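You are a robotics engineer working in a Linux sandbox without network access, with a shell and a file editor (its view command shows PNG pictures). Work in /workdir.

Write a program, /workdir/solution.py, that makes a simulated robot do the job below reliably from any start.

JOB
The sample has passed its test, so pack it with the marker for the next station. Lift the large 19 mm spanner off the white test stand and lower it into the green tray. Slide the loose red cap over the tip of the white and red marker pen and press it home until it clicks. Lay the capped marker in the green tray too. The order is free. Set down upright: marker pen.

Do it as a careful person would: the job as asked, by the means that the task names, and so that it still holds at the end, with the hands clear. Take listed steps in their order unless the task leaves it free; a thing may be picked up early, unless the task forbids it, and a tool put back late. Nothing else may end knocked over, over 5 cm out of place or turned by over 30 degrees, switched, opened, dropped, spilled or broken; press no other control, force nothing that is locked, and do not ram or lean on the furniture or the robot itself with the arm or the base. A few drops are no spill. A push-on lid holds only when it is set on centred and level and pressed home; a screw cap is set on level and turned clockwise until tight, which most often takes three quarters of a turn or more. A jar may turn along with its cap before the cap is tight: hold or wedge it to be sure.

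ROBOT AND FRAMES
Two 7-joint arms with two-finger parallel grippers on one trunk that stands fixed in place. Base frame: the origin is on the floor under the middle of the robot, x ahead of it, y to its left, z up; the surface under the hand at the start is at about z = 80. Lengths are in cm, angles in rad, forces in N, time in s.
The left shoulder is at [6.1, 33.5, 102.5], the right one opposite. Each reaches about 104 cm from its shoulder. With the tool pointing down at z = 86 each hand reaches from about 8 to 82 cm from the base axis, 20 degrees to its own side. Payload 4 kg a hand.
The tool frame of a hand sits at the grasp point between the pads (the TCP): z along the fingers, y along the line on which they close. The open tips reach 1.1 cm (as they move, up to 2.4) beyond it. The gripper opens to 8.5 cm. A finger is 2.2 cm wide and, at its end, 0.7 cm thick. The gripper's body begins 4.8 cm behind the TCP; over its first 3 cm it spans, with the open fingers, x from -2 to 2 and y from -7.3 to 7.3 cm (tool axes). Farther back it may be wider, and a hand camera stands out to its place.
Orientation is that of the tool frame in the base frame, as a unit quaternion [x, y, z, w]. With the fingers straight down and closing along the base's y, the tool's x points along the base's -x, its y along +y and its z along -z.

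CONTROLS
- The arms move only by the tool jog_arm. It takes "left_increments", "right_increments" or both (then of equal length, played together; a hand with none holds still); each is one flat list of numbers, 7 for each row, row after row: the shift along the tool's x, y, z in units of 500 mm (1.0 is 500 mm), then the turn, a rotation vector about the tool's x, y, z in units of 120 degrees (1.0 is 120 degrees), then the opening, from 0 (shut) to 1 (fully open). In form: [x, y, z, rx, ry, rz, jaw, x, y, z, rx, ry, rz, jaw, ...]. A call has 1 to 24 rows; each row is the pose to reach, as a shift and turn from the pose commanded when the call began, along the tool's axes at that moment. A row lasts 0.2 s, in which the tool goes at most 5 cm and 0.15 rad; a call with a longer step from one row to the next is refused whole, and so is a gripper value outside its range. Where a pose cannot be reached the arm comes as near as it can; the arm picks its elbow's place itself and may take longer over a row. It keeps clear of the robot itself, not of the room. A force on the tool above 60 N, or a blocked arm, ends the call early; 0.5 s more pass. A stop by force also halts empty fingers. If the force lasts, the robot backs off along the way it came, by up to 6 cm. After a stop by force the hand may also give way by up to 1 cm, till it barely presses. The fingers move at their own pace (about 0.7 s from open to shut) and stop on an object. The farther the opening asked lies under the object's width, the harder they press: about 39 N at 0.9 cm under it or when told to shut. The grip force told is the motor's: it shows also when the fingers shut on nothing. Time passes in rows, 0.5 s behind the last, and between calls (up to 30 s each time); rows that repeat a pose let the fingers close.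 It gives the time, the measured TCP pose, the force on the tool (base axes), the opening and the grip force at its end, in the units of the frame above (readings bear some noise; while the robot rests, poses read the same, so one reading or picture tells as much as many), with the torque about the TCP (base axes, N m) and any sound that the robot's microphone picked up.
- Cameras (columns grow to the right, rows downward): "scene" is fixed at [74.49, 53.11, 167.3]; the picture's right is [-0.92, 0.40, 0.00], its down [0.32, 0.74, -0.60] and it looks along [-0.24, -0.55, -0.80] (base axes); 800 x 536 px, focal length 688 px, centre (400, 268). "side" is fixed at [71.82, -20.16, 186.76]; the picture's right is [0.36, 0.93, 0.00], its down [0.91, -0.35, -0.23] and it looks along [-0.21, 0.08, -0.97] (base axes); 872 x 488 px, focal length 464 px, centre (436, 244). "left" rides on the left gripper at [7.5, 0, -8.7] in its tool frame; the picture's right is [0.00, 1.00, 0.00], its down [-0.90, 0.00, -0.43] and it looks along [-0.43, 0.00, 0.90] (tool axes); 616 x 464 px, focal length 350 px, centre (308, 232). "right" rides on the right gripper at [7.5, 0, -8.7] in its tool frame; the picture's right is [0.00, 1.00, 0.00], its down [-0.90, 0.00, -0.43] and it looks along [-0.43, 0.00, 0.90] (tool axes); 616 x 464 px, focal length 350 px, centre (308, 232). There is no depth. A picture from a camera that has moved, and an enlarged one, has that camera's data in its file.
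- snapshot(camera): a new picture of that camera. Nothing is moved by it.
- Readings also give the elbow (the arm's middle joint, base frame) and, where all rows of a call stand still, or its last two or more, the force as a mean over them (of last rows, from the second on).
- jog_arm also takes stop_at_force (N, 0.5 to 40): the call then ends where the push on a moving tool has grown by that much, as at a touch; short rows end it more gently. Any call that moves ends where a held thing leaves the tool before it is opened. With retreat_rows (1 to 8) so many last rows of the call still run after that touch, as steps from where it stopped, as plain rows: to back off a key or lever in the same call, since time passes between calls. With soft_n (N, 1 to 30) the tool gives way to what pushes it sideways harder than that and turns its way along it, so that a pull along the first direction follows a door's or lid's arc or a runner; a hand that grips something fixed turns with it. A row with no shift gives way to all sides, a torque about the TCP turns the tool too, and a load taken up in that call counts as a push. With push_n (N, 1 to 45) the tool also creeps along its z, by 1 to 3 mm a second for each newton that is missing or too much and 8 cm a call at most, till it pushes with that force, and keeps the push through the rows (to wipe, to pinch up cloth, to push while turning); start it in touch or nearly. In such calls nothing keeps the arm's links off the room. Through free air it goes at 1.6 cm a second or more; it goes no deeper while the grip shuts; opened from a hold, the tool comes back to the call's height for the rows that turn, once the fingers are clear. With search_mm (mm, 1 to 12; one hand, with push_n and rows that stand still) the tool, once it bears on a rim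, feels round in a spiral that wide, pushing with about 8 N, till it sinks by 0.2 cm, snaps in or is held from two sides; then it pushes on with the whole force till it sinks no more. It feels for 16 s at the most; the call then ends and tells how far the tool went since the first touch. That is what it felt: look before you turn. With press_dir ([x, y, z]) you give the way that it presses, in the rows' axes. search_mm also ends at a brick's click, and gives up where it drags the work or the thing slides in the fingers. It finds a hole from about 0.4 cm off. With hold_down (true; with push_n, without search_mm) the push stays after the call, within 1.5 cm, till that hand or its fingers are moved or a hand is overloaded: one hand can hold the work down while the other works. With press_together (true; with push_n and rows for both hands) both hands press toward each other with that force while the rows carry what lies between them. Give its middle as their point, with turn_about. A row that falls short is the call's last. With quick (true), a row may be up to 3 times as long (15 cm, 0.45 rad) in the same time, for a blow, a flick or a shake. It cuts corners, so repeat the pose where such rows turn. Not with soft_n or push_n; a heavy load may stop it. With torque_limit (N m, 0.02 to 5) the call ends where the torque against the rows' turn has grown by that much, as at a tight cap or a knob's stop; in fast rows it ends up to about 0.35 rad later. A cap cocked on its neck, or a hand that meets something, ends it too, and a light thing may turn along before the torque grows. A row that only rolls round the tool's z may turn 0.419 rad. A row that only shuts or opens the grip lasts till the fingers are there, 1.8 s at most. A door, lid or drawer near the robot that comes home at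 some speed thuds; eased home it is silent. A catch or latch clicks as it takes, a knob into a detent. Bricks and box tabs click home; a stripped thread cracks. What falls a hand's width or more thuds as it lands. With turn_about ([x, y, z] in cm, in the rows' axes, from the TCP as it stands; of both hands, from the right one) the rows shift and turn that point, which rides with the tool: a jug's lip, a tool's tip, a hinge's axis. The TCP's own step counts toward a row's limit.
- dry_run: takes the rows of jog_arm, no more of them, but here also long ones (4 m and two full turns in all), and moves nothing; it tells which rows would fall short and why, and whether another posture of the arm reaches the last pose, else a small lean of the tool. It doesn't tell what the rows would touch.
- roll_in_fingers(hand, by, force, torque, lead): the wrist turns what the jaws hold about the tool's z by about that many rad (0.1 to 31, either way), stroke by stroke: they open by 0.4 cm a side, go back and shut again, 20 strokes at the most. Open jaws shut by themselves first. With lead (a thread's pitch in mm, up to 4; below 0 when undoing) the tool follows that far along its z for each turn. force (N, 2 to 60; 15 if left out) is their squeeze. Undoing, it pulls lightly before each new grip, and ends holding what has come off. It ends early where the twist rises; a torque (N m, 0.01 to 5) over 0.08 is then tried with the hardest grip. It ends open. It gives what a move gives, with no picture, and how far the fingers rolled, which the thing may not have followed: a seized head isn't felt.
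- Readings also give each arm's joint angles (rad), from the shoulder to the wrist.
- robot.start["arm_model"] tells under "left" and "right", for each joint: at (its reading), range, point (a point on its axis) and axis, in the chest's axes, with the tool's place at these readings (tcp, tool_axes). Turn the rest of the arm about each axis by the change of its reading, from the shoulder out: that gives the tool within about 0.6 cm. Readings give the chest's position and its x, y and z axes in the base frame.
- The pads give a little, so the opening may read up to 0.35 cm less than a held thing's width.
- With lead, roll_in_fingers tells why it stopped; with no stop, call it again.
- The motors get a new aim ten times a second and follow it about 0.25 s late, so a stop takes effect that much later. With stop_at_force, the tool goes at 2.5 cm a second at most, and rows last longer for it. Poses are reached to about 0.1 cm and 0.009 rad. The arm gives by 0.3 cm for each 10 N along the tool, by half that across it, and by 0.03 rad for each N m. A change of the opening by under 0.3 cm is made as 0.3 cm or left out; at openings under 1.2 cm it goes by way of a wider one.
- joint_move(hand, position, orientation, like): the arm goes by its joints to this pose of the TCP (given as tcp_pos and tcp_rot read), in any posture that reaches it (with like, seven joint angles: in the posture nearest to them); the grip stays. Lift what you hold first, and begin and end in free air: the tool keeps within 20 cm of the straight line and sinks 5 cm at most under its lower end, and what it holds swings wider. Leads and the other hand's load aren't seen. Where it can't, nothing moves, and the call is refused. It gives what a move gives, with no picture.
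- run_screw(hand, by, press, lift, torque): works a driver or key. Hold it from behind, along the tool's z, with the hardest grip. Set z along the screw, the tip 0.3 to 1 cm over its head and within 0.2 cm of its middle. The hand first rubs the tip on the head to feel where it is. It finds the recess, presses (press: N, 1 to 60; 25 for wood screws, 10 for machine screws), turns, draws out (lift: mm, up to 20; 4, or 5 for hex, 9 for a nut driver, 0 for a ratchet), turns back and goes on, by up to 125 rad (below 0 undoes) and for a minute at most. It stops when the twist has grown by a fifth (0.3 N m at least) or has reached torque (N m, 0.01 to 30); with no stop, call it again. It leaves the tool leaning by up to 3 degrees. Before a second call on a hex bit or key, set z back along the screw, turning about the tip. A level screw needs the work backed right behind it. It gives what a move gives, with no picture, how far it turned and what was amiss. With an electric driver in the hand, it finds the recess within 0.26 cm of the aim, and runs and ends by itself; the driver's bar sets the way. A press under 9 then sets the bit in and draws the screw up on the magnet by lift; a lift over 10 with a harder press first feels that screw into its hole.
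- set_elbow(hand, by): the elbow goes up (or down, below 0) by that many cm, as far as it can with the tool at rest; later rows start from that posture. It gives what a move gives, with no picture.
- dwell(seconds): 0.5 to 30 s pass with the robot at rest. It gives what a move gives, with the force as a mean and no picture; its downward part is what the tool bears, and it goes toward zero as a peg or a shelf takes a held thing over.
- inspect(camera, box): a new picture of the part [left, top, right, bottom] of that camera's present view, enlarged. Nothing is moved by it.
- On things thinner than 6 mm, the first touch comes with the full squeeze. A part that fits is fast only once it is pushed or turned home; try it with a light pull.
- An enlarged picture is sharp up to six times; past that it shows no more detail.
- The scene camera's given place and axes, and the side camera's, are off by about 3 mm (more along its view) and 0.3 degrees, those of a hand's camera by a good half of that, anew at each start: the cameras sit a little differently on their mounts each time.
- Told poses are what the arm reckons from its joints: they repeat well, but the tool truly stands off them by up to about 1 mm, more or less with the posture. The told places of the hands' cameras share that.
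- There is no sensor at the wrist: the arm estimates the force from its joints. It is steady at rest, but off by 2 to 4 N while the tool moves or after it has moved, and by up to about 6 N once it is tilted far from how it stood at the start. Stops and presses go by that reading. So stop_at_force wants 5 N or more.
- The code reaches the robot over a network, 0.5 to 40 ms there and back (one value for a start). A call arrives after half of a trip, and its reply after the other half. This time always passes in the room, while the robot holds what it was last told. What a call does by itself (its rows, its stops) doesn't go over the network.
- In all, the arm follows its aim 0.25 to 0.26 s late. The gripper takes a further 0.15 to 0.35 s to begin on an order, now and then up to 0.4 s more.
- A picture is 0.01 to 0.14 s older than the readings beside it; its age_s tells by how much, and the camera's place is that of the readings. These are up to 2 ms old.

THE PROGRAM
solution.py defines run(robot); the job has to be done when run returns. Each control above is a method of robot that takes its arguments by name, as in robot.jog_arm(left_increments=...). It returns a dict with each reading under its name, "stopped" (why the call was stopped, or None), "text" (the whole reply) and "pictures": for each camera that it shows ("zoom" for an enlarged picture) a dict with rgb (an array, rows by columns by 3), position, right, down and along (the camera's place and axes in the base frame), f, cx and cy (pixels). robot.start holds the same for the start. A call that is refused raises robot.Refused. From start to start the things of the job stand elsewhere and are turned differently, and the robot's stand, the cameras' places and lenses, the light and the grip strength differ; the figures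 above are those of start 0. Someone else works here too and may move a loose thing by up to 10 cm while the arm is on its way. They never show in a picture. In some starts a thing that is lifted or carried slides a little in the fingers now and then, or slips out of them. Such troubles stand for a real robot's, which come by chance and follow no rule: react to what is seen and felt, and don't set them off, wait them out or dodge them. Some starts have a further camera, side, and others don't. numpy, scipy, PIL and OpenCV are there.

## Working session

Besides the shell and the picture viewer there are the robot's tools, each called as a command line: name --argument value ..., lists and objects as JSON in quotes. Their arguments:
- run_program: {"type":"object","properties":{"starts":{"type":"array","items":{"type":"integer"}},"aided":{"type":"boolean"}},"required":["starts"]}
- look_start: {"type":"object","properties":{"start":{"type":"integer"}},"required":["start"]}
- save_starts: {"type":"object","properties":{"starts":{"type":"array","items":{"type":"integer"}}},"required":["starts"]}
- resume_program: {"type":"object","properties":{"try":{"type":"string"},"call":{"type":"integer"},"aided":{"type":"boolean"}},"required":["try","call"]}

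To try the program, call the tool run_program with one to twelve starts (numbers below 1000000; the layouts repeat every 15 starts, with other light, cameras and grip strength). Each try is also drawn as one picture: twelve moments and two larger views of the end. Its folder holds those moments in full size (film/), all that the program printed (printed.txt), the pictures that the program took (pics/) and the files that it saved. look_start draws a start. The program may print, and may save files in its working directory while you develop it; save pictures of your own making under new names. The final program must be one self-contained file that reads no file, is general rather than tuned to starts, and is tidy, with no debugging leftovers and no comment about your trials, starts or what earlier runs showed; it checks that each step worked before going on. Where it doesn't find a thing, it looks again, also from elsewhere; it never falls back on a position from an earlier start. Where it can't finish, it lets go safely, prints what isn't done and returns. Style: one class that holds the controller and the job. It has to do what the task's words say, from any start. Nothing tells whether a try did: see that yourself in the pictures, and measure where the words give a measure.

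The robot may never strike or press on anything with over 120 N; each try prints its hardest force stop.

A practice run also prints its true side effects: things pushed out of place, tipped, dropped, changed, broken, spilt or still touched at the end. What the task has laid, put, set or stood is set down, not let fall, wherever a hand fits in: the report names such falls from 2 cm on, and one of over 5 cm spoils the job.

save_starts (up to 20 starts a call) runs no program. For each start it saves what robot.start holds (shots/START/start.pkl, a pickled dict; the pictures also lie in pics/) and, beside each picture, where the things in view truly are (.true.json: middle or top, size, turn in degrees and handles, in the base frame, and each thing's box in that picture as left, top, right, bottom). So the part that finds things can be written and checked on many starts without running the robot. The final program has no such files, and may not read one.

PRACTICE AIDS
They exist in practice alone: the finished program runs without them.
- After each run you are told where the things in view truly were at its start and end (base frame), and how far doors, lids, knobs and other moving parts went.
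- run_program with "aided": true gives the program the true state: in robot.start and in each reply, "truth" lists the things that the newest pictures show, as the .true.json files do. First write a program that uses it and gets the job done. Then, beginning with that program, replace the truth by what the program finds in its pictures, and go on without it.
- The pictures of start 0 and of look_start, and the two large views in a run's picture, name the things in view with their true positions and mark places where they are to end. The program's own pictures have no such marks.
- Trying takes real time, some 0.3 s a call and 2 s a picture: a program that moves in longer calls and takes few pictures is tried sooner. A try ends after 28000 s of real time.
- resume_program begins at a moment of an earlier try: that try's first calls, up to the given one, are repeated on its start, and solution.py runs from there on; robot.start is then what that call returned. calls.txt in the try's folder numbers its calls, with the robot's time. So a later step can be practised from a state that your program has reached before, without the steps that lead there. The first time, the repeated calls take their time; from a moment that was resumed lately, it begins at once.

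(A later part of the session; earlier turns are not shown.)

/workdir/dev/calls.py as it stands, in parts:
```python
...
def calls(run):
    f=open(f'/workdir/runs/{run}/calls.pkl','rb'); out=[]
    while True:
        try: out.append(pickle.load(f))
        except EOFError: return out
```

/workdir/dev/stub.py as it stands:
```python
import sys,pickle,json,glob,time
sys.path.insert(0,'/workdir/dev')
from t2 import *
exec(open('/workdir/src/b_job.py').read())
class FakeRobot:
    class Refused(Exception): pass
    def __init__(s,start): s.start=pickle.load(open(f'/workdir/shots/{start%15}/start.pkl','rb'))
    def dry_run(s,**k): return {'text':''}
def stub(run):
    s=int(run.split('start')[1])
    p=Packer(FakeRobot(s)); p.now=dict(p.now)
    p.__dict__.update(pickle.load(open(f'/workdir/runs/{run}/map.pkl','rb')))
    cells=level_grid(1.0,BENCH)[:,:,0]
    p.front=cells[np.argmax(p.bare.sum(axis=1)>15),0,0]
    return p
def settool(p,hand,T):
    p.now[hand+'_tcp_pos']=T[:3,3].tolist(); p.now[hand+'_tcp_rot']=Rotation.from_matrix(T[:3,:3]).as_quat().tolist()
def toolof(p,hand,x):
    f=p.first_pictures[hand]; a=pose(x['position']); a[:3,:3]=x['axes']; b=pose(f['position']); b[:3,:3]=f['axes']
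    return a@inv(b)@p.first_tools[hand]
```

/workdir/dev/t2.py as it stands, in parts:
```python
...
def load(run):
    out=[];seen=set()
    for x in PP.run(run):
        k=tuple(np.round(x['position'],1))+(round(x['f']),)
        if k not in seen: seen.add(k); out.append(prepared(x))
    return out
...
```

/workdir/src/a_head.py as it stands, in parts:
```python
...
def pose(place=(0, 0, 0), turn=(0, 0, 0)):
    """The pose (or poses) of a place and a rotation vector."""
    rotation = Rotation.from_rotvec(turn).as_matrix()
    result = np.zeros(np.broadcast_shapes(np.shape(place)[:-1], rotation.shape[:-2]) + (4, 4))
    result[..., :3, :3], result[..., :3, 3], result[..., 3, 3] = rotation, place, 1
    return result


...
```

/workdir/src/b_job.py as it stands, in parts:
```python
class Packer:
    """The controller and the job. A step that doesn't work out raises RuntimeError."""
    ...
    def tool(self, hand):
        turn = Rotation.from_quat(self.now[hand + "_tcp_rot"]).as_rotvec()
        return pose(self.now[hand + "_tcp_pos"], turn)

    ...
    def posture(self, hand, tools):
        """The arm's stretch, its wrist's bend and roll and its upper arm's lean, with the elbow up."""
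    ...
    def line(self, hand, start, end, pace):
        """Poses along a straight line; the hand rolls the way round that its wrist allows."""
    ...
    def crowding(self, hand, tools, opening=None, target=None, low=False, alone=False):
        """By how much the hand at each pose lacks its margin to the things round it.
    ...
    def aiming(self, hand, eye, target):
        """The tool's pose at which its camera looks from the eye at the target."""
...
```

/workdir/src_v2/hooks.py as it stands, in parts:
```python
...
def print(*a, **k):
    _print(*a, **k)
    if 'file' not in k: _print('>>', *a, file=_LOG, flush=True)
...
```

run_program --starts '[1,3,8,10,11,13]' --aided true

```text
start 1: the program ran to its end; ended at 9 s after 15 calls; force stops 0; side effects: none; picture: runs/016_start1/film.png
truly, at the start (base frame, cm): spanner middle [83.2, -17.9, 85.6], turned -82.0 degrees; pass tray top [69.2, 46.3, 80.4], turned -10.0 degrees; marker pen middle [66.9, 3.1, 80.9], turned -90.0 degrees; anvil middle [62.8, -70.0, 112.9], slid to -0.0 (shut -3.0, open 3.5); handwheel middle [62.4, -70.0, 100.9], turned to -0.0 degrees (shut -1350.0, open 1560.0); marker cap middle [60.9, -7.0, 82.2], turned -90.0 degrees; stop key middle [78.7, 15.0, 87.9], slid to -0.0 (shut 0.0, open 0.2); list key middle [78.5, 11.3, 87.9], slid to -0.0 (shut 0.0, open 0.2); save key middle [78.4, 15.0, 85.7], slid to -0.0 (shut 0.0, open 0.2); end point knob middle [77.5, 8.1, 86.3], turned to 0.0 degrees (shut -60.0, open 60.0); start key middle [78.3, 13.1, 85.7], slid to -0.0 (shut 0.0, open 0.2); mode key middle [78.3, 11.3, 85.7], slid to -0.0 (shut 0.0, open 0.2)
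truly, at the end (base frame, cm): spanner middle [83.2, -17.9, 85.6], turned -82.0 degrees; pass tray top [69.2, 46.3, 80.4], turned -10.0 degrees; marker pen middle [66.9, 3.1, 80.9], turned -90.0 degrees; pass tray middle [69.2, 46.3, 83.0], turned -10.0 degrees; anvil middle [62.8, -70.0, 112.9], slid to -0.0 (shut -3.0, open 3.5); handwheel middle [62.4, -70.0, 100.9], turned to -0.0 degrees (shut -1350.0, open 1560.0); left tilt foot middle [78.4, 25.5, 81.9], turned to -0.0 degrees (shut 0.0, open 95.0); stop key middle [78.7, 15.0, 87.9], slid to -0.0 (shut 0.0, open 0.2); save key middle [78.4, 15.0, 85.7], slid to -0.0 (shut 0.0, open 0.2); start key middle [78.3, 13.1, 85.7], slid to -0.0 (shut 0.0, open 0.2); list key middle [78.5, 11.3, 87.9], slid to -0.0 (shut 0.0, open 0.2); mode key middle [78.3, 11.3, 85.7], slid to -0.0 (shut 0.0, open 0.2); end point knob middle [77.5, 8.1, 86.3], turned to 0.0 degrees (shut -60.0, open 60.0)
truly, parts that move: anvil slides from -30 (shut) to 35 (open) mm: -0 at the start, -0 to -0 on the way, -0 at the end; handwheel turns from -1350 (shut) to 1560 (open) degrees: -0 at the start, -0 to -0 on the way, -0 at the end; stop key slides from 0 (shut) to 2 (open) mm: -0 at the start, -0 to -0 on the way, -0 at the end; list key slides from 0 (shut) to 2 (open) mm: -0 at the start, -0 to -0 on the way, -0 at the end; save key slides from 0 (shut) to 2 (open) mm: -0 at the start, -0 to -0 on the way, -0 at the end; end point knob turns from -60 (shut) to 60 (open) degrees: 0 at the start, 0 to 0 on the way, 0 at the end; start key slides from 0 (shut) to 2 (open) mm: -0 at the start, -0 to -0 on the way, -0 at the end; mode key slides from 0 (shut) to 2 (open) mm: -0 at the start, -0 to -0 on the way, -0 at the end
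Traceback (most recent call last):
  File "solution.py", line 1329, in run
    try: Packer(spy).work()
         ~~~~~~~~~~~~~~~~^^
  File "solution.py", line 1240, in work
    self.survey()
    ~~~~~~~~~~~^^
  File "solution.py", line 1298, in wrapped
    result = plain(self, *a, **k)
  File "solution.py", line 855, in survey
    pictures = [self.first_pictures[hand] for hand in SIDE] + self.sweep(POSTS[:1])
                                                              ~~~~~~~~~~^^^^^^^^^^^
  File "solution.py", line 730, in sweep
    self.take_post(hand, eye, target)
    ~~~~~~~~~~~~~~^^^^^^^^^^^^^^^^^^^
  File "solution.py", line 709, in take_post
    self.go(hand, goal)
    ~~~~~~~^^^^^^^^^^^^
  File "solution.py", line 625, in go
    raise RuntimeError(f"the {hand} hand has no free way")
RuntimeError: the right hand has no free way

calls 15 pictures 2 time 9.3

start 3: the program ran to its end; ended at 10 s after 11 calls; force stops 0; side effects: none; picture: runs/016_start3/film.png
truly, at the start (base frame, cm): spanner middle [78.2, -17.9, 85.6], turned -82.0 degrees; pass tray top [55.9, 38.4, 80.4], turned -71.0 degrees; marker pen middle [61.9, 3.1, 80.9], turned -90.0 degrees; handwheel middle [57.4, -70.0, 100.9], turned to -0.0 degrees (shut -1350.0, open 1560.0); anvil middle [57.8, -70.0, 112.9], slid to -0.0 (shut -3.0, open 3.5); load lever middle [61.6, -83.9, 94.2], turned to -0.0 degrees (shut 0.0, open 60.0); pass tray middle [55.9, 38.4, 83.0], turned -71.0 degrees; stop key middle [73.7, 15.0, 87.9], slid to -0.0 (shut 0.0, open 0.2); list key middle [73.5, 11.3, 87.9], slid to -0.0 (shut 0.0, open 0.2); save key middle [73.4, 15.0, 85.7], slid to -0.0 (shut 0.0, open 0.2); marker cap middle [55.9, -7.0, 82.2], turned -90.0 degrees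; start key middle [73.3, 13.1, 85.7], slid to -0.0 (shut 0.0, open 0.2); end point knob middle [72.5, 8.2, 86.3], turned to 0.0 degrees (shut -60.0, open 60.0); mode key middle [73.3, 11.3, 85.7], slid to -0.0 (shut 0.0, open 0.2); waste beaker middle [63.5, -39.6, 83.1], turned -140.0 degrees; reset button middle [72.4, 4.3, 86.0], slid to -0.0 (shut 0.0, open 0.2)
truly, at the end (base frame, cm): spanner middle [78.2, -17.9, 85.6], turned -82.0 degrees; pass tray top [55.9, 38.4, 80.4], turned -71.0 degrees; marker pen middle [61.9, 3.1, 80.9], turned -90.0 degrees; handwheel middle [57.4, -70.0, 100.9], turned to -0.0 degrees (shut -1350.0, open 1560.0); anvil middle [57.8, -70.0, 112.9], slid to -0.0 (shut -3.0, open 3.5); pass tray middle [55.9, 38.4, 83.0], turned -71.0 degrees; load lever middle [61.6, -83.9, 94.2], turned to -0.0 degrees (shut 0.0, open 60.0); left tilt foot middle [73.4, 25.5, 81.9], turned to -0.0 degrees (shut 0.0, open 95.0); stop key middle [73.7, 15.0, 87.9], slid to -0.0 (shut 0.0, open 0.2); save key middle [73.4, 15.0, 85.7], slid to -0.0 (shut 0.0, open 0.2); start key middle [73.3, 13.1, 85.7], slid to -0.0 (shut 0.0, open 0.2); waste beaker middle [63.5, -39.6, 83.1], turned -140.0 degrees; list key middle [73.5, 11.3, 87.9], slid to -0.0 (shut 0.0, open 0.2); mode key middle [73.3, 11.3, 85.7], slid to -0.0 (shut 0.0, open 0.2); end point knob middle [72.5, 8.2, 86.3], turned to 0.0 degrees (shut -60.0, open 60.0); pipette plunger middle [76.0, 65.9, 81.5], slid to -0.0 (shut 0.0, open 1.5)
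truly, parts that move: handwheel turns from -1350 (shut) to 1560 (open) degrees: -0 at the start, -0 to -0 on the way, -0 at the end; anvil slides from -30 (shut) to 35 (open) mm: -0 at the start, -0 to -0 on the way, -0 at the end; load lever turns from 0 (shut) to 60 (open) degrees: -0 at the start, -0 to -0 on the way, -0 at the end; stop key slides from 0 (shut) to 2 (open) mm: -0 at the start, -0 to -0 on the way, -0 at the end; list key slides from 0 (shut) to 2 (open) mm: -0 at the start, -0 to -0 on the way, -0 at the end; save key slides from 0 (shut) to 2 (open) mm: -0 at the start, -0 to -0 on the way, -0 at the end; start key slides from 0 (shut) to 2 (open) mm: -0 at the start, -0 to -0 on the way, -0 at the end; end point knob turns from -60 (shut) to 60 (open) degrees: 0 at the start, 0 to 0 on the way, 0 at the end
Traceback (most recent call last):
  File "solution.py", line 1329, in run
    try: Packer(spy).work()
         ~~~~~~~~~~~~~~~~^^
  File "solution.py", line 1240, in work
    self.survey()
    ~~~~~~~~~~~^^
  File "solution.py", line 1298, in wrapped
    result = plain(self, *a, **k)
  File "solution.py", line 855, in survey
    pictures = [self.first_pictures[hand] for hand in SIDE] + self.sweep(POSTS[:1])
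                                                              ~~~~~~~~~~^^^^^^^^^^^
  File "solution.py", line 730, in sweep
    self.take_post(hand, eye, target)
    ~~~~~~~~~~~~~~^^^^^^^^^^^^^^^^^^^
  File "solution.py", line 709, in take_post
    self.go(hand, goal)
    ~~~~~~~^^^^^^^^^^^^
  File "solution.py", line 625, in go
    raise RuntimeError(f"the {hand} hand has no free way")
RuntimeError: the right hand has no free way

calls 11 pictures 2 time 9.5

start 8: the program ran to its end; ended at 10 s after 11 calls; force stops 0; side effects: none; picture: runs/016_start8/film.png
truly, at the start (base frame, cm): spanner middle [73.2, -27.9, 85.6], turned -82.0 degrees; pass tray top [51.6, 24.6, 80.4], turned -99.0 degrees; marker pen middle [56.9, -6.9, 80.9], turned -90.0 degrees; pass tray middle [51.6, 24.6, 83.0], turned -99.0 degrees; stop key middle [68.7, 5.0, 87.9], slid to -0.0 (shut 0.0, open 0.2); list key middle [68.5, 1.3, 87.9], slid to -0.0 (shut 0.0, open 0.2); save key middle [68.4, 5.0, 85.7], slid to -0.0 (shut 0.0, open 0.2); start key middle [68.3, 3.1, 85.7], slid to -0.0 (shut 0.0, open 0.2); mode key middle [68.3, 1.3, 85.7], slid to -0.0 (shut 0.0, open 0.2); end point knob middle [67.5, -1.9, 86.3], turned to 0.0 degrees (shut -60.0, open 60.0); left tilt foot middle [68.4, 15.5, 81.9], turned to -0.0 degrees (shut 0.0, open 95.0); balance knob middle [67.4, -8.3, 86.5], turned to 0.0 degrees (shut -120.0, open 120.0); marker cap middle [50.9, -17.0, 82.2], turned -90.0 degrees; waste beaker middle [58.5, -49.6, 83.1], turned -140.0 degrees; right tilt foot middle [67.7, -9.3, 81.9], turned to -0.0 degrees (shut 0.0, open 95.0); bottle cap middle [59.7, -38.0, 88.8], turned -98.0 degrees
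truly, at the end (base frame, cm): spanner middle [73.2, -27.9, 85.6], turned -82.0 degrees; pass tray top [51.6, 24.6, 80.4], turned -99.0 degrees; marker pen middle [56.9, -6.9, 80.9], turned -90.0 degrees; pass tray middle [51.6, 24.6, 83.0], turned -99.0 degrees; pipette plunger middle [71.0, 55.8, 81.5], slid to -0.0 (shut 0.0, open 1.5); left tilt foot middle [68.4, 15.5, 81.9], turned to -0.0 degrees (shut 0.0, open 95.0); pipette middle [71.0, 68.2, 81.4], turned -90.0 degrees; waste beaker middle [58.5, -49.6, 83.1], turned -140.0 degrees; eraser middle [82.0, 55.0, 80.6], turned -10.0 degrees; stop key middle [68.7, 5.0, 87.9], slid to -0.0 (shut 0.0, open 0.2); bottle cap middle [59.7, -38.0, 88.8], turned -98.0 degrees; water beaker middle [59.0, -43.4, 83.1], turned -138.0 degrees; pipette tray middle [71.0, 67.0, 80.6], turned -90.0 degrees; save key middle [68.4, 5.0, 85.7], slid to -0.0 (shut 0.0, open 0.2); start key middle [68.3, 3.1, 85.7], slid to -0.0 (shut 0.0, open 0.2); chrome electrolyte bottle middle [59.7, -38.0, 84.7], turned -98.0 degrees
truly, parts that move: stop key slides from 0 (shut) to 2 (open) mm: -0 at the start, -0 to -0 on the way, -0 at the end; list key slides from 0 (shut) to 2 (open) mm: -0 at the start, -0 to -0 on the way, -0 at the end; save key slides from 0 (shut) to 2 (open) mm: -0 at the start, -0 to -0 on the way, -0 at the end; start key slides from 0 (shut) to 2 (open) mm: -0 at the start, -0 to -0 on the way, -0 at the end; mode key slides from 0 (shut) to 2 (open) mm: -0 at the start, -0 to -0 on the way, -0 at the end; end point knob turns from -60 (shut) to 60 (open) degrees: 0 at the start, 0 to 0 on the way, 0 at the end; left tilt foot turns from 0 (shut) to 95 (open) degrees: -0 at the start, -0 to -0 on the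 way, -0 at the end; balance knob turns from -120 (shut) to 120 (open) degrees: 0 at the start, 0 to 0 on the way, 0 at the end
Traceback (most recent call last):
  File "solution.py", line 1329, in run
    try: Packer(spy).work()
         ~~~~~~~~~~~~~~~~^^
  File "solution.py", line 1240, in work
    self.survey()
    ~~~~~~~~~~~^^
  File "solution.py", line 1298, in wrapped
    result = plain(self, *a, **k)
  File "solution.py", line 855, in survey
    pictures = [self.first_pictures[hand] for hand in SIDE] + self.sweep(POSTS[:1])
                                                              ~~~~~~~~~~^^^^^^^^^^^
  File "solution.py", line 730, in sweep
    self.take_post(hand, eye, target)
    ~~~~~~~~~~~~~~^^^^^^^^^^^^^^^^^^^
  File "solution.py", line 709, in take_post
    self.go(hand, goal)
    ~~~~~~~^^^^^^^^^^^^
  File "solution.py", line 625, in go
    raise RuntimeError(f"the {hand} hand has no free way")
RuntimeError: the right hand has no free way

calls 11 pictures 2 time 9.4

start 10: the program ran to its end; ended at 279 s after 161 calls; force stops 0; side effects: none; picture: runs/016_start10/film.png
truly, at the start (base frame, cm): spanner middle [73.2, -27.9, 85.6], turned -82.0 degrees; pass tray top [52.2, 16.6, 80.4], turned 76.0 degrees; marker pen middle [56.9, -6.9, 80.9], turned -90.0 degrees; bottle cap middle [60.2, -33.0, 88.8], turned -123.0 degrees; bottle cap middle [59.7, -38.0, 88.8], turned -98.0 degrees; marker cap middle [50.9, -17.0, 82.2], turned -90.0 degrees; nickel electrolyte bottle middle [60.2, -33.0, 84.7], turned -123.0 degrees; chrome electrolyte bottle middle [59.7, -38.0, 84.7], turned -98.0 degrees; pass tray middle [52.2, 16.6, 83.0], turned 76.0 degrees; test cell middle [76.3, -30.4, 97.1], slid to -0.2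 (shut -0.2, open 0.4); stop key middle [68.7, 5.0, 87.9], slid to -0.0 (shut 0.0, open 0.2); list key middle [68.5, 1.3, 87.9], slid to -0.0 (shut 0.0, open 0.2); water beaker middle [59.0, -43.4, 83.1], turned -138.0 degrees; save key middle [68.4, 5.0, 85.7], slid to -0.0 (shut 0.0, open 0.2); start key middle [68.3, 3.1, 85.7], slid to -0.0 (shut 0.0, open 0.2); end point knob middle [67.5, -1.9, 86.3], turned to 0.0 degrees (shut -60.0, open 60.0)
truly, at the end (base frame, cm): spanner middle [52.4, 16.9, 80.9], turned -136.0 degrees; pass tray top [52.2, 16.6, 80.4], turned 76.0 degrees; marker pen middle [48.7, 27.4, 86.3], turned 7.0 degrees; bottle cap middle [59.7, -38.0, 88.8], turned -98.0 degrees; bottle cap middle [60.2, -33.0, 88.8], turned -123.0 degrees; marker cap middle [48.6, 27.5, 91.4], turned -132.0 degrees; test cell middle [76.3, -30.4, 97.1], slid to -0.2 (shut -0.2, open 0.4); chrome electrolyte bottle middle [59.7, -38.0, 84.7], turned -98.0 degrees; nickel electrolyte bottle middle [60.2, -33.0, 84.7], turned -123.0 degrees; water beaker middle [59.0, -43.4, 83.1], turned -138.0 degrees; test head middle [82.0, -28.7, 101.9], slid to 9.0 (shut 0.0, open 10.0); waste beaker middle [58.5, -49.6, 83.1], turned -140.0 degrees; rubber pad middle [72.5, -28.8, 84.5], turned -90.0 degrees; pass tray middle [52.2, 16.6, 83.0], turned 76.0 degrees; test stand middle [79.1, -24.7, 94.4], turned -90.0 degrees; left tilt foot middle [68.4, 15.5, 81.9], turned to -0.0 degrees (shut 0.0, open 95.0)
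truly, parts that move: test cell slides from -2 (shut) to 4 (open) mm: -2 at the start, -2 to -2 on the way, -2 at the end; stop key slides from 0 (shut) to 2 (open) mm: -0 at the start, -0 to -0 on the way, -0 at the end; list key slides from 0 (shut) to 2 (open) mm: -0 at the start, -0 to -0 on the way, -0 at the end; save key slides from 0 (shut) to 2 (open) mm: -0 at the start, -0 to -0 on the way, -0 at the end; start key slides from 0 (shut) to 2 (open) mm: -0 at the start, -0 to -0 on the way, -0 at the end; end point knob turns from -60 (shut) to 60 (open) degrees: 0 at the start, 0 to 0 on the way, 0 at the end; mode key slides from 0 (shut) to 2 (open) mm: -0 at the start, -0 to -0 on the way, -0 at the end; left tilt foot turns from 0 (shut) to 95 (open) degrees: -0 at the start, -0 to -0 on the way, -0 at the end
Setback: the spanner slipped out of the right hand.
Done.
calls 161 pictures 35 time 279.1

start 11: the program ran to its end; ended at 198 s after 114 calls; force stops 0; side effects: none; picture: runs/016_start11/film.png
truly, at the start (base frame, cm): spanner middle [73.2, -22.9, 85.6], turned -82.0 degrees; pass tray top [50.9, 14.7, 80.4], turned -177.0 degrees; marker pen middle [56.9, -1.9, 80.9], turned -90.0 degrees; bottle cap middle [60.2, -28.0, 88.8], turned -123.0 degrees; pass tray middle [50.9, 14.7, 83.0], turned -177.0 degrees; bottle cap middle [59.7, -33.0, 88.8], turned -98.0 degrees; stop key middle [68.7, 10.0, 87.9], slid to -0.0 (shut 0.0, open 0.2); list key middle [68.5, 6.3, 87.9], slid to -0.0 (shut 0.0, open 0.2); marker cap middle [50.9, -12.0, 82.2], turned -90.0 degrees; end point knob middle [67.5, 3.1, 86.3], turned to 0.0 degrees (shut -60.0, open 60.0); save key middle [68.4, 10.0, 85.7], slid to -0.0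 (shut 0.0, open 0.2); start key middle [68.3, 8.1, 85.7], slid to -0.0 (shut 0.0, open 0.2); nickel electrolyte bottle middle [60.2, -28.0, 84.7], turned -123.0 degrees; mode key middle [68.3, 6.3, 85.7], slid to -0.0 (shut 0.0, open 0.2); chrome electrolyte bottle middle [59.7, -33.0, 84.7], turned -98.0 degrees; balance knob middle [67.4, -3.3, 86.5], turned to 0.0 degrees (shut -120.0, open 120.0)
truly, at the end (base frame, cm): spanner middle [50.8, 14.7, 80.9], turned -29.0 degrees; pass tray top [50.8, 14.6, 80.4], turned -177.0 degrees; marker pen middle [60.5, 21.3, 86.3], turned 34.0 degrees; bottle cap middle [59.7, -33.0, 88.8], turned -98.0 degrees; bottle cap middle [60.2, -28.0, 88.8], turned -123.0 degrees; marker cap middle [60.4, 21.3, 91.4], turned -101.0 degrees; chrome electrolyte bottle middle [59.7, -33.0, 84.7], turned -98.0 degrees; test cell middle [76.3, -25.4, 97.1], slid to -0.2 (shut -0.2, open 0.4); water beaker middle [59.0, -38.4, 83.1], turned -138.0 degrees; waste beaker middle [58.5, -44.6, 83.1], turned -140.0 degrees; nickel electrolyte bottle middle [60.2, -28.0, 84.7], turned -123.0 degrees; test head middle [82.0, -23.7, 101.9], slid to 9.0 (shut 0.0, open 10.0); rubber pad middle [72.5, -23.8, 84.5], turned -90.0 degrees; left tilt foot middle [68.4, 20.5, 81.9], turned to -0.0 degrees (shut 0.0, open 95.0); anvil middle [52.8, -75.0, 112.9], slid to -0.0 (shut -3.0, open 3.5); handwheel middle [52.4, -75.0, 100.9], turned to -0.0 degrees (shut -1350.0, open 1560.0)
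truly, parts that move: stop key slides from 0 (shut) to 2 (open) mm: -0 at the start, -0 to -0 on the way, -0 at the end; list key slides from 0 (shut) to 2 (open) mm: -0 at the start, -0 to -0 on the way, -0 at the end; end point knob turns from -60 (shut) to 60 (open) degrees: 0 at the start, 0 to 0 on the way, 0 at the end; save key slides from 0 (shut) to 2 (open) mm: -0 at the start, -0 to -0 on the way, -0 at the end; start key slides from 0 (shut) to 2 (open) mm: -0 at the start, -0 to -0 on the way, -0 at the end; mode key slides from 0 (shut) to 2 (open) mm: -0 at the start, -0 to -0 on the way, -0 at the end; balance knob turns from -120 (shut) to 120 (open) degrees: 0 at the start, 0 to 0 on the way, 0 at the end; left tilt foot turns from 0 (shut) to 95 (open) degrees: -0 at the start, -0 to -0 on the way, -0 at the end
Done.
calls 114 pictures 27 time 198.4

start 13: the program ran to its end; ended at 385 s after 262 calls; force stops 0; side effects: none; picture: runs/016_start13/film.png
truly, at the start (base frame, cm): spanner middle [83.2, -27.9, 85.6], turned -82.0 degrees; pass tray top [71.0, 32.5, 80.4], turned 160.0 degrees; marker pen middle [66.9, -6.9, 80.9], turned -90.0 degrees; pass tray middle [71.0, 32.5, 83.0], turned 160.0 degrees; marker cap middle [60.9, -17.0, 82.2], turned -90.0 degrees; left tilt foot middle [78.4, 15.5, 81.9], turned to -0.0 degrees (shut 0.0, open 95.0); stop key middle [78.7, 5.0, 87.9], slid to -0.0 (shut 0.0, open 0.2); bottle cap middle [70.2, -33.0, 88.8], turned -123.0 degrees; save key middle [78.4, 5.0, 85.7], slid to -0.0 (shut 0.0, open 0.2); start key middle [78.3, 3.1, 85.7], slid to -0.0 (shut 0.0, open 0.2); bottle cap middle [69.7, -38.0, 88.8], turned -98.0 degrees; list key middle [78.5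, 1.3, 87.9], slid to -0.0 (shut 0.0, open 0.2); end point knob middle [77.5, -1.9, 86.3], turned to 0.0 degrees (shut -60.0, open 60.0); nickel electrolyte bottle middle [70.2, -33.0, 84.7], turned -123.0 degrees; chrome electrolyte bottle middle [69.7, -38.0, 84.7], turned -98.0 degrees; water beaker middle [69.0, -43.4, 83.1], turned -138.0 degrees
truly, at the end (base frame, cm): spanner middle [71.3, 32.6, 80.9], turned -167.0 degrees; pass tray top [71.1, 32.5, 80.4], turned 160.0 degrees; marker pen middle [63.9, 41.9, 86.3], turned -89.0 degrees; marker cap middle [64.0, 42.0, 91.4], turned 101.0 degrees; bottle cap middle [69.7, -38.0, 88.8], turned -98.0 degrees; bottle cap middle [70.2, -33.0, 88.8], turned -123.0 degrees; chrome electrolyte bottle middle [69.7, -38.0, 84.7], turned -98.0 degrees; water beaker middle [69.0, -43.4, 83.1], turned -138.0 degrees; nickel electrolyte bottle middle [70.2, -33.0, 84.7], turned -123.0 degrees; waste beaker middle [68.5, -49.6, 83.1], turned -140.0 degrees; pass tray middle [71.1, 32.5, 83.0], turned 160.0 degrees; test cell middle [86.3, -30.4, 97.1], slid to -0.2 (shut -0.2, open 0.4); rubber pad middle [82.5, -28.8, 84.5], turned -90.0 degrees; test head middle [92.0, -28.7, 101.9], slid to 9.0 (shut 0.0, open 10.0); pipette plunger middle [81.0, 55.8, 81.5], slid to -0.0 (shut 0.0, open 1.5); left tilt foot middle [78.4, 15.5, 81.9], turned to -0.0 degrees (shut 0.0, open 95.0)
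truly, parts that move: left tilt foot turns from 0 (shut) to 95 (open) degrees: -0 at the start, -0 to -0 on the way, -0 at the end; stop key slides from 0 (shut) to 2 (open) mm: -0 at the start, -0 to -0 on the way, -0 at the end; save key slides from 0 (shut) to 2 (open) mm: -0 at the start, -0 to -0 on the way, -0 at the end; start key slides from 0 (shut) to 2 (open) mm: -0 at the start, -0 to -0 on the way, -0 at the end; list key slides from 0 (shut) to 2 (open) mm: -0 at the start, -0 to -0 on the way, -0 at the end; end point knob turns from -60 (shut) to 60 (open) degrees: 0 at the start, 0 to 0 on the way, 0 at the end; balance knob turns from -120 (shut) to 120 (open) degrees: 0 at the start, 0 to 0 on the way, 0 at the end; right tilt foot turns from 0 (shut) to 95 (open) degrees: -0 at the start, -0 to -0 on the way, -0 at the end
Setback: the spanner isn't found at rest.
Setback: the spanner isn't found at rest.
Setback: the spanner isn't found at rest.
Setback: the spanner isn't found at rest.
Setback: the left hand didn't get hold of the spanner.
Done.
calls 262 pictures 64 time 385.4
```

```bash
cd /workdir; for s in 1 3 8; do cut -c1-330 runs/016_start$s/log.txt | head -4; done; grep -v ' dry \|stop_at_force' runs/016_start13/log.txt | cut -c1-190 | sed -n '/pick right spanner True/,$p' | head -40; cd dev; python3 - <<'E'
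import pickle,numpy as np
for s in range(15):
    st=pickle.load(open(f'/workdir/shots/{s}/start.pkl','rb'))
    print(s,*[(np.round(st[h+'_tcp_pos']).astype(int).tolist(),np.round(st[h+'_joint angles'],1)[[2,4,6]].tolist()) for h in('left','right')])
E
```

```text
   #8 dry right hand would fall short: (row 21: joint 6, 7 at its end (1 is at the shoulder); short by 1.2 cm and 2.845 rad; another posture
   #9 dry right hand would fall short: (row 21: joint 6, 7 at its end (1 is at the shoulder); short by 1.3 cm and 2.897 rad; another posture
   #10 dry right hand would fall short: (row 21: joint 6, 7 at its end (1 is at the shoulder); short by 0.9 cm and 2.88 rad; another posture 
   #11 dry right hand would fall short: (row 20: joint 6, 7 at its end (1 is at the shoulder); short by 2.0 cm and 2.915 rad; another posture
   #8 dry right hand would fall short: (row 21: joint 6, 7 at its end (1 is at the shoulder); short by 1.2 cm and 2.775 rad; another posture
   #9 dry right hand would fall short: (row 21: joint 6, 7 at its end (1 is at the shoulder); short by 1.2 cm and 2.775 rad; another posture
   #10 dry right hand would fall short: (row 21: joint 6, 7 at its end (1 is at the shoulder); short by 1.1 cm and 2.845 rad; another posture
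   #11 dry right hand would fall short: (row 20: joint 6, 7 at its end (1 is at the shoulder); short by 2.5 cm and 2.374 rad; another posture
   #8 dry right hand would fall short: (row 21: joint 6, 7 at its end (1 is at the shoulder); short by 1.4 cm and 2.793 rad; another posture
   #9 dry right hand would fall short: (row 21: joint 6, 7 at its end (1 is at the shoulder); short by 1.4 cm and 2.793 rad; another posture
   #10 dry right hand would fall short: (row 21: joint 6, 7 at its end (1 is at the shoulder); short by 1.1 cm and 2.81 rad; another posture 
   #11 dry right hand would fall short: (row 20: joint 6, 7 at its end (1 is at the shoulder); short by 2.5 cm and 2.374 rad; another posture
#99 168s pick right spanner True grip (-3.91 0.00 2.08 h180.0 e10.5) w 1.64 cpu 5.1
#99 168s put right tray=True False tray(71.26 32.45 80.00 h160.9 e0.0) pen(63.86 41.93 86.30 h100.9 e90.0) cpu 0.1
#104 175s look_in_hand right True grip (-4.29 0.00 2.16 h180.0 e8.3) at (58.04 -1.39 83.93 h-90.7 e2.3) [0.24, 0.24, 0.24] true ([58.0, -1.1, 83.9], -90.0, 0, 104) cpu 0.4
#112 187s put right tray=False True tray(71.26 32.45 80.00 h160.9 e0.0) pen(63.86 41.93 86.30 h100.9 e90.0) spanner(58.00 -1.00 80.50 h-90.0 e0.0) cpu 1.9
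#117 195s search spanner (58.18 -2.30 83.71 h-89.9 e4.3) [0.22, 0.22, 0.3, 0.26] n1 true ([58.0, -0.7, 80.5], -90.0, 0, 117) cpu 2.3
#117 195s close_in left spanner None cpu 2.3
#121 200s search spanner (58.15 -0.70 80.50 h-90.0 e0.0) [0.22, 0.25, 0.24, 0.18] n1 true ([58.0, -0.7, 80.5], -90.0, 0, 121) cpu 2.1
#121 200s close_in left spanner None cpu 2.1
#125 204s search spanner (58.23 -2.05 83.28 h-89.6 e3.6) [0.22, 0.32, 0.32, 0.28] n1 true ([58.0, -0.7, 80.5], -90.0, 0, 125) cpu 2.3
#125 204s close_in left spanner None cpu 2.3
#129 208s search spanner (58.21 -0.87 81.58 h-89.7 e1.5) [0.32, 0.32, 0.24, 0.19] n1 true ([58.0, -0.7, 80.5], -90.0, 0, 129) cpu 2.5
#129 208s close_in left spanner None cpu 2.5
#133 213s search spanner (58.23 -2.14 83.46 h-89.7 e3.6) [0.24, 0.31, 0.26, 0.1] n1 true ([58.0, -0.7, 80.5], -90.0, 0, 133) cpu 2.1
#133 213s close_in left spanner None cpu 2.2
>> Setback: the spanner isn't found at rest.
#137 217s search spanner (58.23 -0.85 81.64 h-89.8 e2.3) [0.33, 0.24, 0.25, 0.17] n1 true ([58.0, -0.7, 80.5], -90.0, 0, 137) cpu 2.1
#137 217s close_in left spanner None cpu 2.1
#141 222s search spanner (58.20 -2.21 83.49 h-89.7 e3.2) [0.23, 0.3, 0.25, 0.09] n1 true ([58.0, -0.7, 80.5], -90.0, 0, 141) cpu 2.0
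#141 222s close_in left spanner None cpu 2.1
#145 226s search spanner (58.26 -3.17 84.79 h-89.5 e3.8) [0.23, 0.24, 0.24, 0.12] n1 true ([58.0, -0.7, 80.5], -90.0, 0, 145) cpu 2.1
#145 226s close_in left spanner None cpu 2.2
#149 230s search spanner (58.18 -0.61 80.50 h-89.8 e0.0) [0.21, 0.25, 0.25, 0.2] n1 true ([58.0, -0.7, 80.5], -90.0, 0, 149) cpu 1.9
#149 230s close_in left spanner None cpu 2.0
#153 234s search spanner (58.26 -2.12 83.13 h-89.6 e2.5) [0.22, 0.31, 0.22, 0.27] n1 true ([58.0, -0.7, 80.5], -90.0, 0, 153) cpu 2.3
#153 234s close_in left spanner None cpu 2.4
>> Setback: the spanner isn't found at rest.
#157 238s search spanner (58.24 -3.34 84.96 h-89.7 e4.1) [0.23, 0.23, 0.25, 0.14] n1 true ([58.0, -0.7, 80.5], -90.0, 0, 157) cpu 2.2
#157 238s close_in left spanner None cpu 2.3
#161 243s search spanner (58.17 -0.67 80.50 h-89.9 e0.0) [0.19, 0.26, 0.26, 0.17] n1 true ([58.0, -0.7, 80.5], -90.0, 0, 161) cpu 2.2
#161 243s close_in left spanner None cpu 2.2
#165 247s search spanner (58.24 -2.04 83.28 h-89.7 e3.5) [0.22, 0.31, 0.31, 0.27] n1 true ([58.0, -0.7, 80.5], -90.0, 0, 165) cpu 2.2
#165 247s close_in left spanner None cpu 2.2
#169 252s search spanner (58.24 -3.32 85.08 h-89.7 e4.2) [0.24, 0.24, 0.26, 0.18] n1 true ([58.0, -0.7, 80.5], -90.0, 0, 169) cpu 2.2
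#169 252s close_in left spanner None cpu 2.3
#173 256s search spanner (58.18 -0.65 80.50 h-90.0 e0.0) [0.2, 0.26, 0.26, 0.17] n1 true ([58.0, -0.7, 80.5], -90.0, 0, 173) cpu 2.4
#173 256s close_in left spanner None cpu 2.5
>> Setback: the spanner isn't found at rest.
#177 261s search spanner (58.24 -2.00 82.96 h-89.6 e2.2) [0.22, 0.32, 0.32, 0.27] n1 true ([58.0, -0.7, 80.5], -90.0, 0, 177) cpu 2.2
#177 261s close_in left spanner None cpu 2.2
#181 265s search spanner (58.21 -3.20 84.47 h-89.9 e2.8) [0.23, 0.23, 0.25, 0.25] n1 true ([58.0, -0.7, 80.5], -90.0, 0, 181) cpu 2.1
0 ([45, 11, 110], [-0.4, 0.2, 2.5]) ([48, -26, 107], [-1.2, 0.5, 2.5])
1 ([42, 19, 110], [-1.3, 0.4, 2.4]) ([33, -55, 111], [0.2, -0.0, -2.4])
2 ([43, 15, 107], [-0.6, 0.2, 2.5]) ([40, -23, 112], [-1.6, 0.4, 2.4])
3 ([42, 18, 107], [-0.7, 0.2, 2.6]) ([42, -63, 104], [0.3, -0.1, -2.3])
4 ([44, 14, 110], [-0.5, 0.1, 2.5]) ([50, -30, 105], [-1.4, 0.6, 2.5])
5 ([44, 12, 105], [-0.6, 0.2, 2.5]) ([29, -59, 109], [-0.0, 0.0, -2.3])
6 ([37, 8, 114], [0.1, -0.0, 2.5]) ([47, -28, 107], [-1.4, 0.6, 2.5])
7 ([42, 18, 107], [-1.0, 0.3, 2.5]) ([48, -25, 105], [-1.1, 0.4, 2.6])
8 ([45, 11, 108], [-0.5, 0.2, 2.5]) ([28, -60, 106], [0.1, -0.0, -2.2])
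9 ([44, 13, 109], [-0.5, 0.2, 2.5]) ([48, -26, 105], [-1.2, 0.5, 2.5])
10 ([45, 7, 110], [-0.3, 0.1, 2.5]) ([47, -27, 109], [-1.4, 0.6, 2.4])
11 ([45, 10, 113], [-0.4, 0.1, 2.5]) ([39, -25, 112], [-1.6, 0.4, 2.4])
12 ([42, 18, 109], [-0.6, 0.1, 2.6]) ([31, -57, 111], [-0.0, 0.0, -2.4])
13 ([50, 22, 106], [-0.8, 0.3, 2.6]) ([40, -23, 110], [-1.3, 0.3, 2.5])
14 ([44, 12, 112], [-0.4, 0.1, 2.5]) ([39, -24, 114], [-1.6, 0.4, 2.4])
```

```bash
cd /workdir/dev; cat > arm.py <<'E'
import numpy as np
from scipy.spatial.transform import Rotation
def rot(a,t):
    K=np.array([[0,-a[2],a[1]],[a[2],0,-a[0]],[-a[1],a[0],0]]); return np.eye(3)+np.sin(t)*K+(1-np.cos(t))*K@K
def logR(R):
    v=np.array([R[2,1]-R[1,2],R[0,2]-R[2,0],R[1,0]-R[0,1]])/2; s=np.linalg.norm(v); c=(np.trace(R)-1)/2
    return v*(np.arctan2(s,c)/s if s>1e-9 else 1)
class Arm:
    def __init__(s,start,hand):
        m=start['arm_model'][hand]; s.at=np.array(m['at']); s.lo,s.hi=np.array(m['range']).T
        s.p=np.array(m['point'])+start['chest position']; s.a=np.array(m['axis']); s.a/=np.linalg.norm(s.a,axis=1)[:,None]
        s.T0=np.eye(4); s.T0[:3,:3]=Rotation.from_quat(start[hand+'_tcp_rot']).as_matrix(); s.T0[:3,3]=start[hand+'_tcp_pos']
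        s.q=s.at.copy(); s.G=0.08
    def fk(s,q):
        R=np.eye(3); t=np.zeros(3); P=np.zeros((7,3)); A=np.zeros((7,3))
        for i in range(7):
            P[i]=R@s.p[i]+t; A[i]=R@s.a[i]; R=R@rot(s.a[i],q[i]-s.at[i]); t=P[i]-R@s.p[i]
        T=np.eye(4); T[:3,:3]=R@s.T0[:3,:3]; T[:3,3]=R@s.T0[:3,3]+t
        return T,P,A
    def ik(s,q,goal,its=25):
        q=q.copy()
        for it in range(its):
            T,P,A=s.fk(q)
            e=np.r_[(goal[:3,3]-T[:3,3])/30,logR(goal[:3,:3]@T[:3,:3].T)]
            if it and abs(e).max()<3e-4: break
            J=np.vstack([np.cross(A,T[:3,3]-P).T/30,A.T])
            w=np.ones(7)
            for _ in range(2):
                Jw=J*w; K=Jw.T@np.linalg.inv(Jw@Jw.T+0.03**2*np.eye(6)); dq=w*(K@e)
                hit=((q+dq>s.hi)&(dq>0))|((q+dq<s.lo)&(dq<0))
                if not hit.any(): break
                w[hit]=0
            if it==0:
                n=np.linalg.svd(J)[2][-1]; u=(2*q-s.lo-s.hi)/(s.hi-s.lo)
                dq+=n*np.clip(-s.G*(n@(u+3*u**7)),-.08,.08)
            q=np.clip(q+dq*min(1,.3/max(abs(dq).max(),1e-9)),s.lo,s.hi)
        T=s.fk(q)[0]
        return q,np.linalg.norm(goal[:3,3]-T[:3,3]),np.linalg.norm(logR(goal[:3,:3]@T[:3,:3].T))
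if __name__=='__main__':
    import pickle,sys; from calls import calls
    from t2 import pose
    for G in (0,0.03,0.1,0.3):
      errs=[]
      for run in ('015_start9','016_start10','015_start6'):
        st=pickle.load(open(f"/workdir/shots/{int(run.split('start')[1])}/start.pkl",'rb')); arms={h:Arm(st,h) for h in('left','right')}; now=st
        for n,name,kw,r in calls(run):
            if name!='jog_arm': continue
            h='left' if 'left_increments' in kw else 'right'; a=arms[h]; a.G=G; q=np.array(now[h+'_joint angles']); base=a.fk(q)[0]
            rows=np.reshape(kw[h+'_increments'],(-1,7))
            if len(rows)>8 and not r['stopped']:
                for row in rows: q=a.ik(q,base@pose(row[:3]*50,row[3:6]*np.radians(120)))[0]
                errs.append(np.linalg.norm(a.fk(q)[1][3]-r[h+'_elbow']))
            now=r
      print(G,np.percentile(errs,[50,75,90,100]).round(1))
E
python3 arm.py; python3 - <<'E'
from stub import *
from arm import Arm
for s in (1,3,8,5):
    p=Packer(FakeRobot(s)); a=Arm(p.now,'right')
    goal=p.aiming('right',np.array((63,-12,122.)),(68,-13,80))
    path=p.line('right',p.tool('right'),goal,3.2)
    print(s,len(path),p.posture('right',path)[2][::3].round(1),p.crowding('right',path)[::3].round(1))
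E
```

```text
0 [ 0.3  0.5  1.2 19.9]
0.03 [ 0.8  1.8  2.8 19. ]
0.1 [ 2.1  4.2  5.9 17.4]
0.3 [ 3.7  6.4  8.8 15.5]
1 29 [2.4 2.2 1.9 1.7 1.4 1.2 1.  0.7 0.5 0.2] [3.2 0.  0.  0.  0.  0.  0.  0.  0.  0. ]
3 29 [2.4 2.1 1.8 1.6 1.3 1.1 0.9 0.6 0.4 0.2] [11.5  6.9  3.1  0.   0.   0.   0.   0.   0.   0. ]
8 29 [2.2 2.  1.7 1.5 1.3 1.1 0.9 0.7 0.5 0.2] [8.  3.8 0.4 0.  0.  0.  0.  0.  0.  0. ]
5 29 [2.2 2.  1.8 1.6 1.4 1.1 0.9 0.7 0.5 0.2] [7.2 3.  0.  0.  0.  0.  0.  0.  0.  0. ]
```

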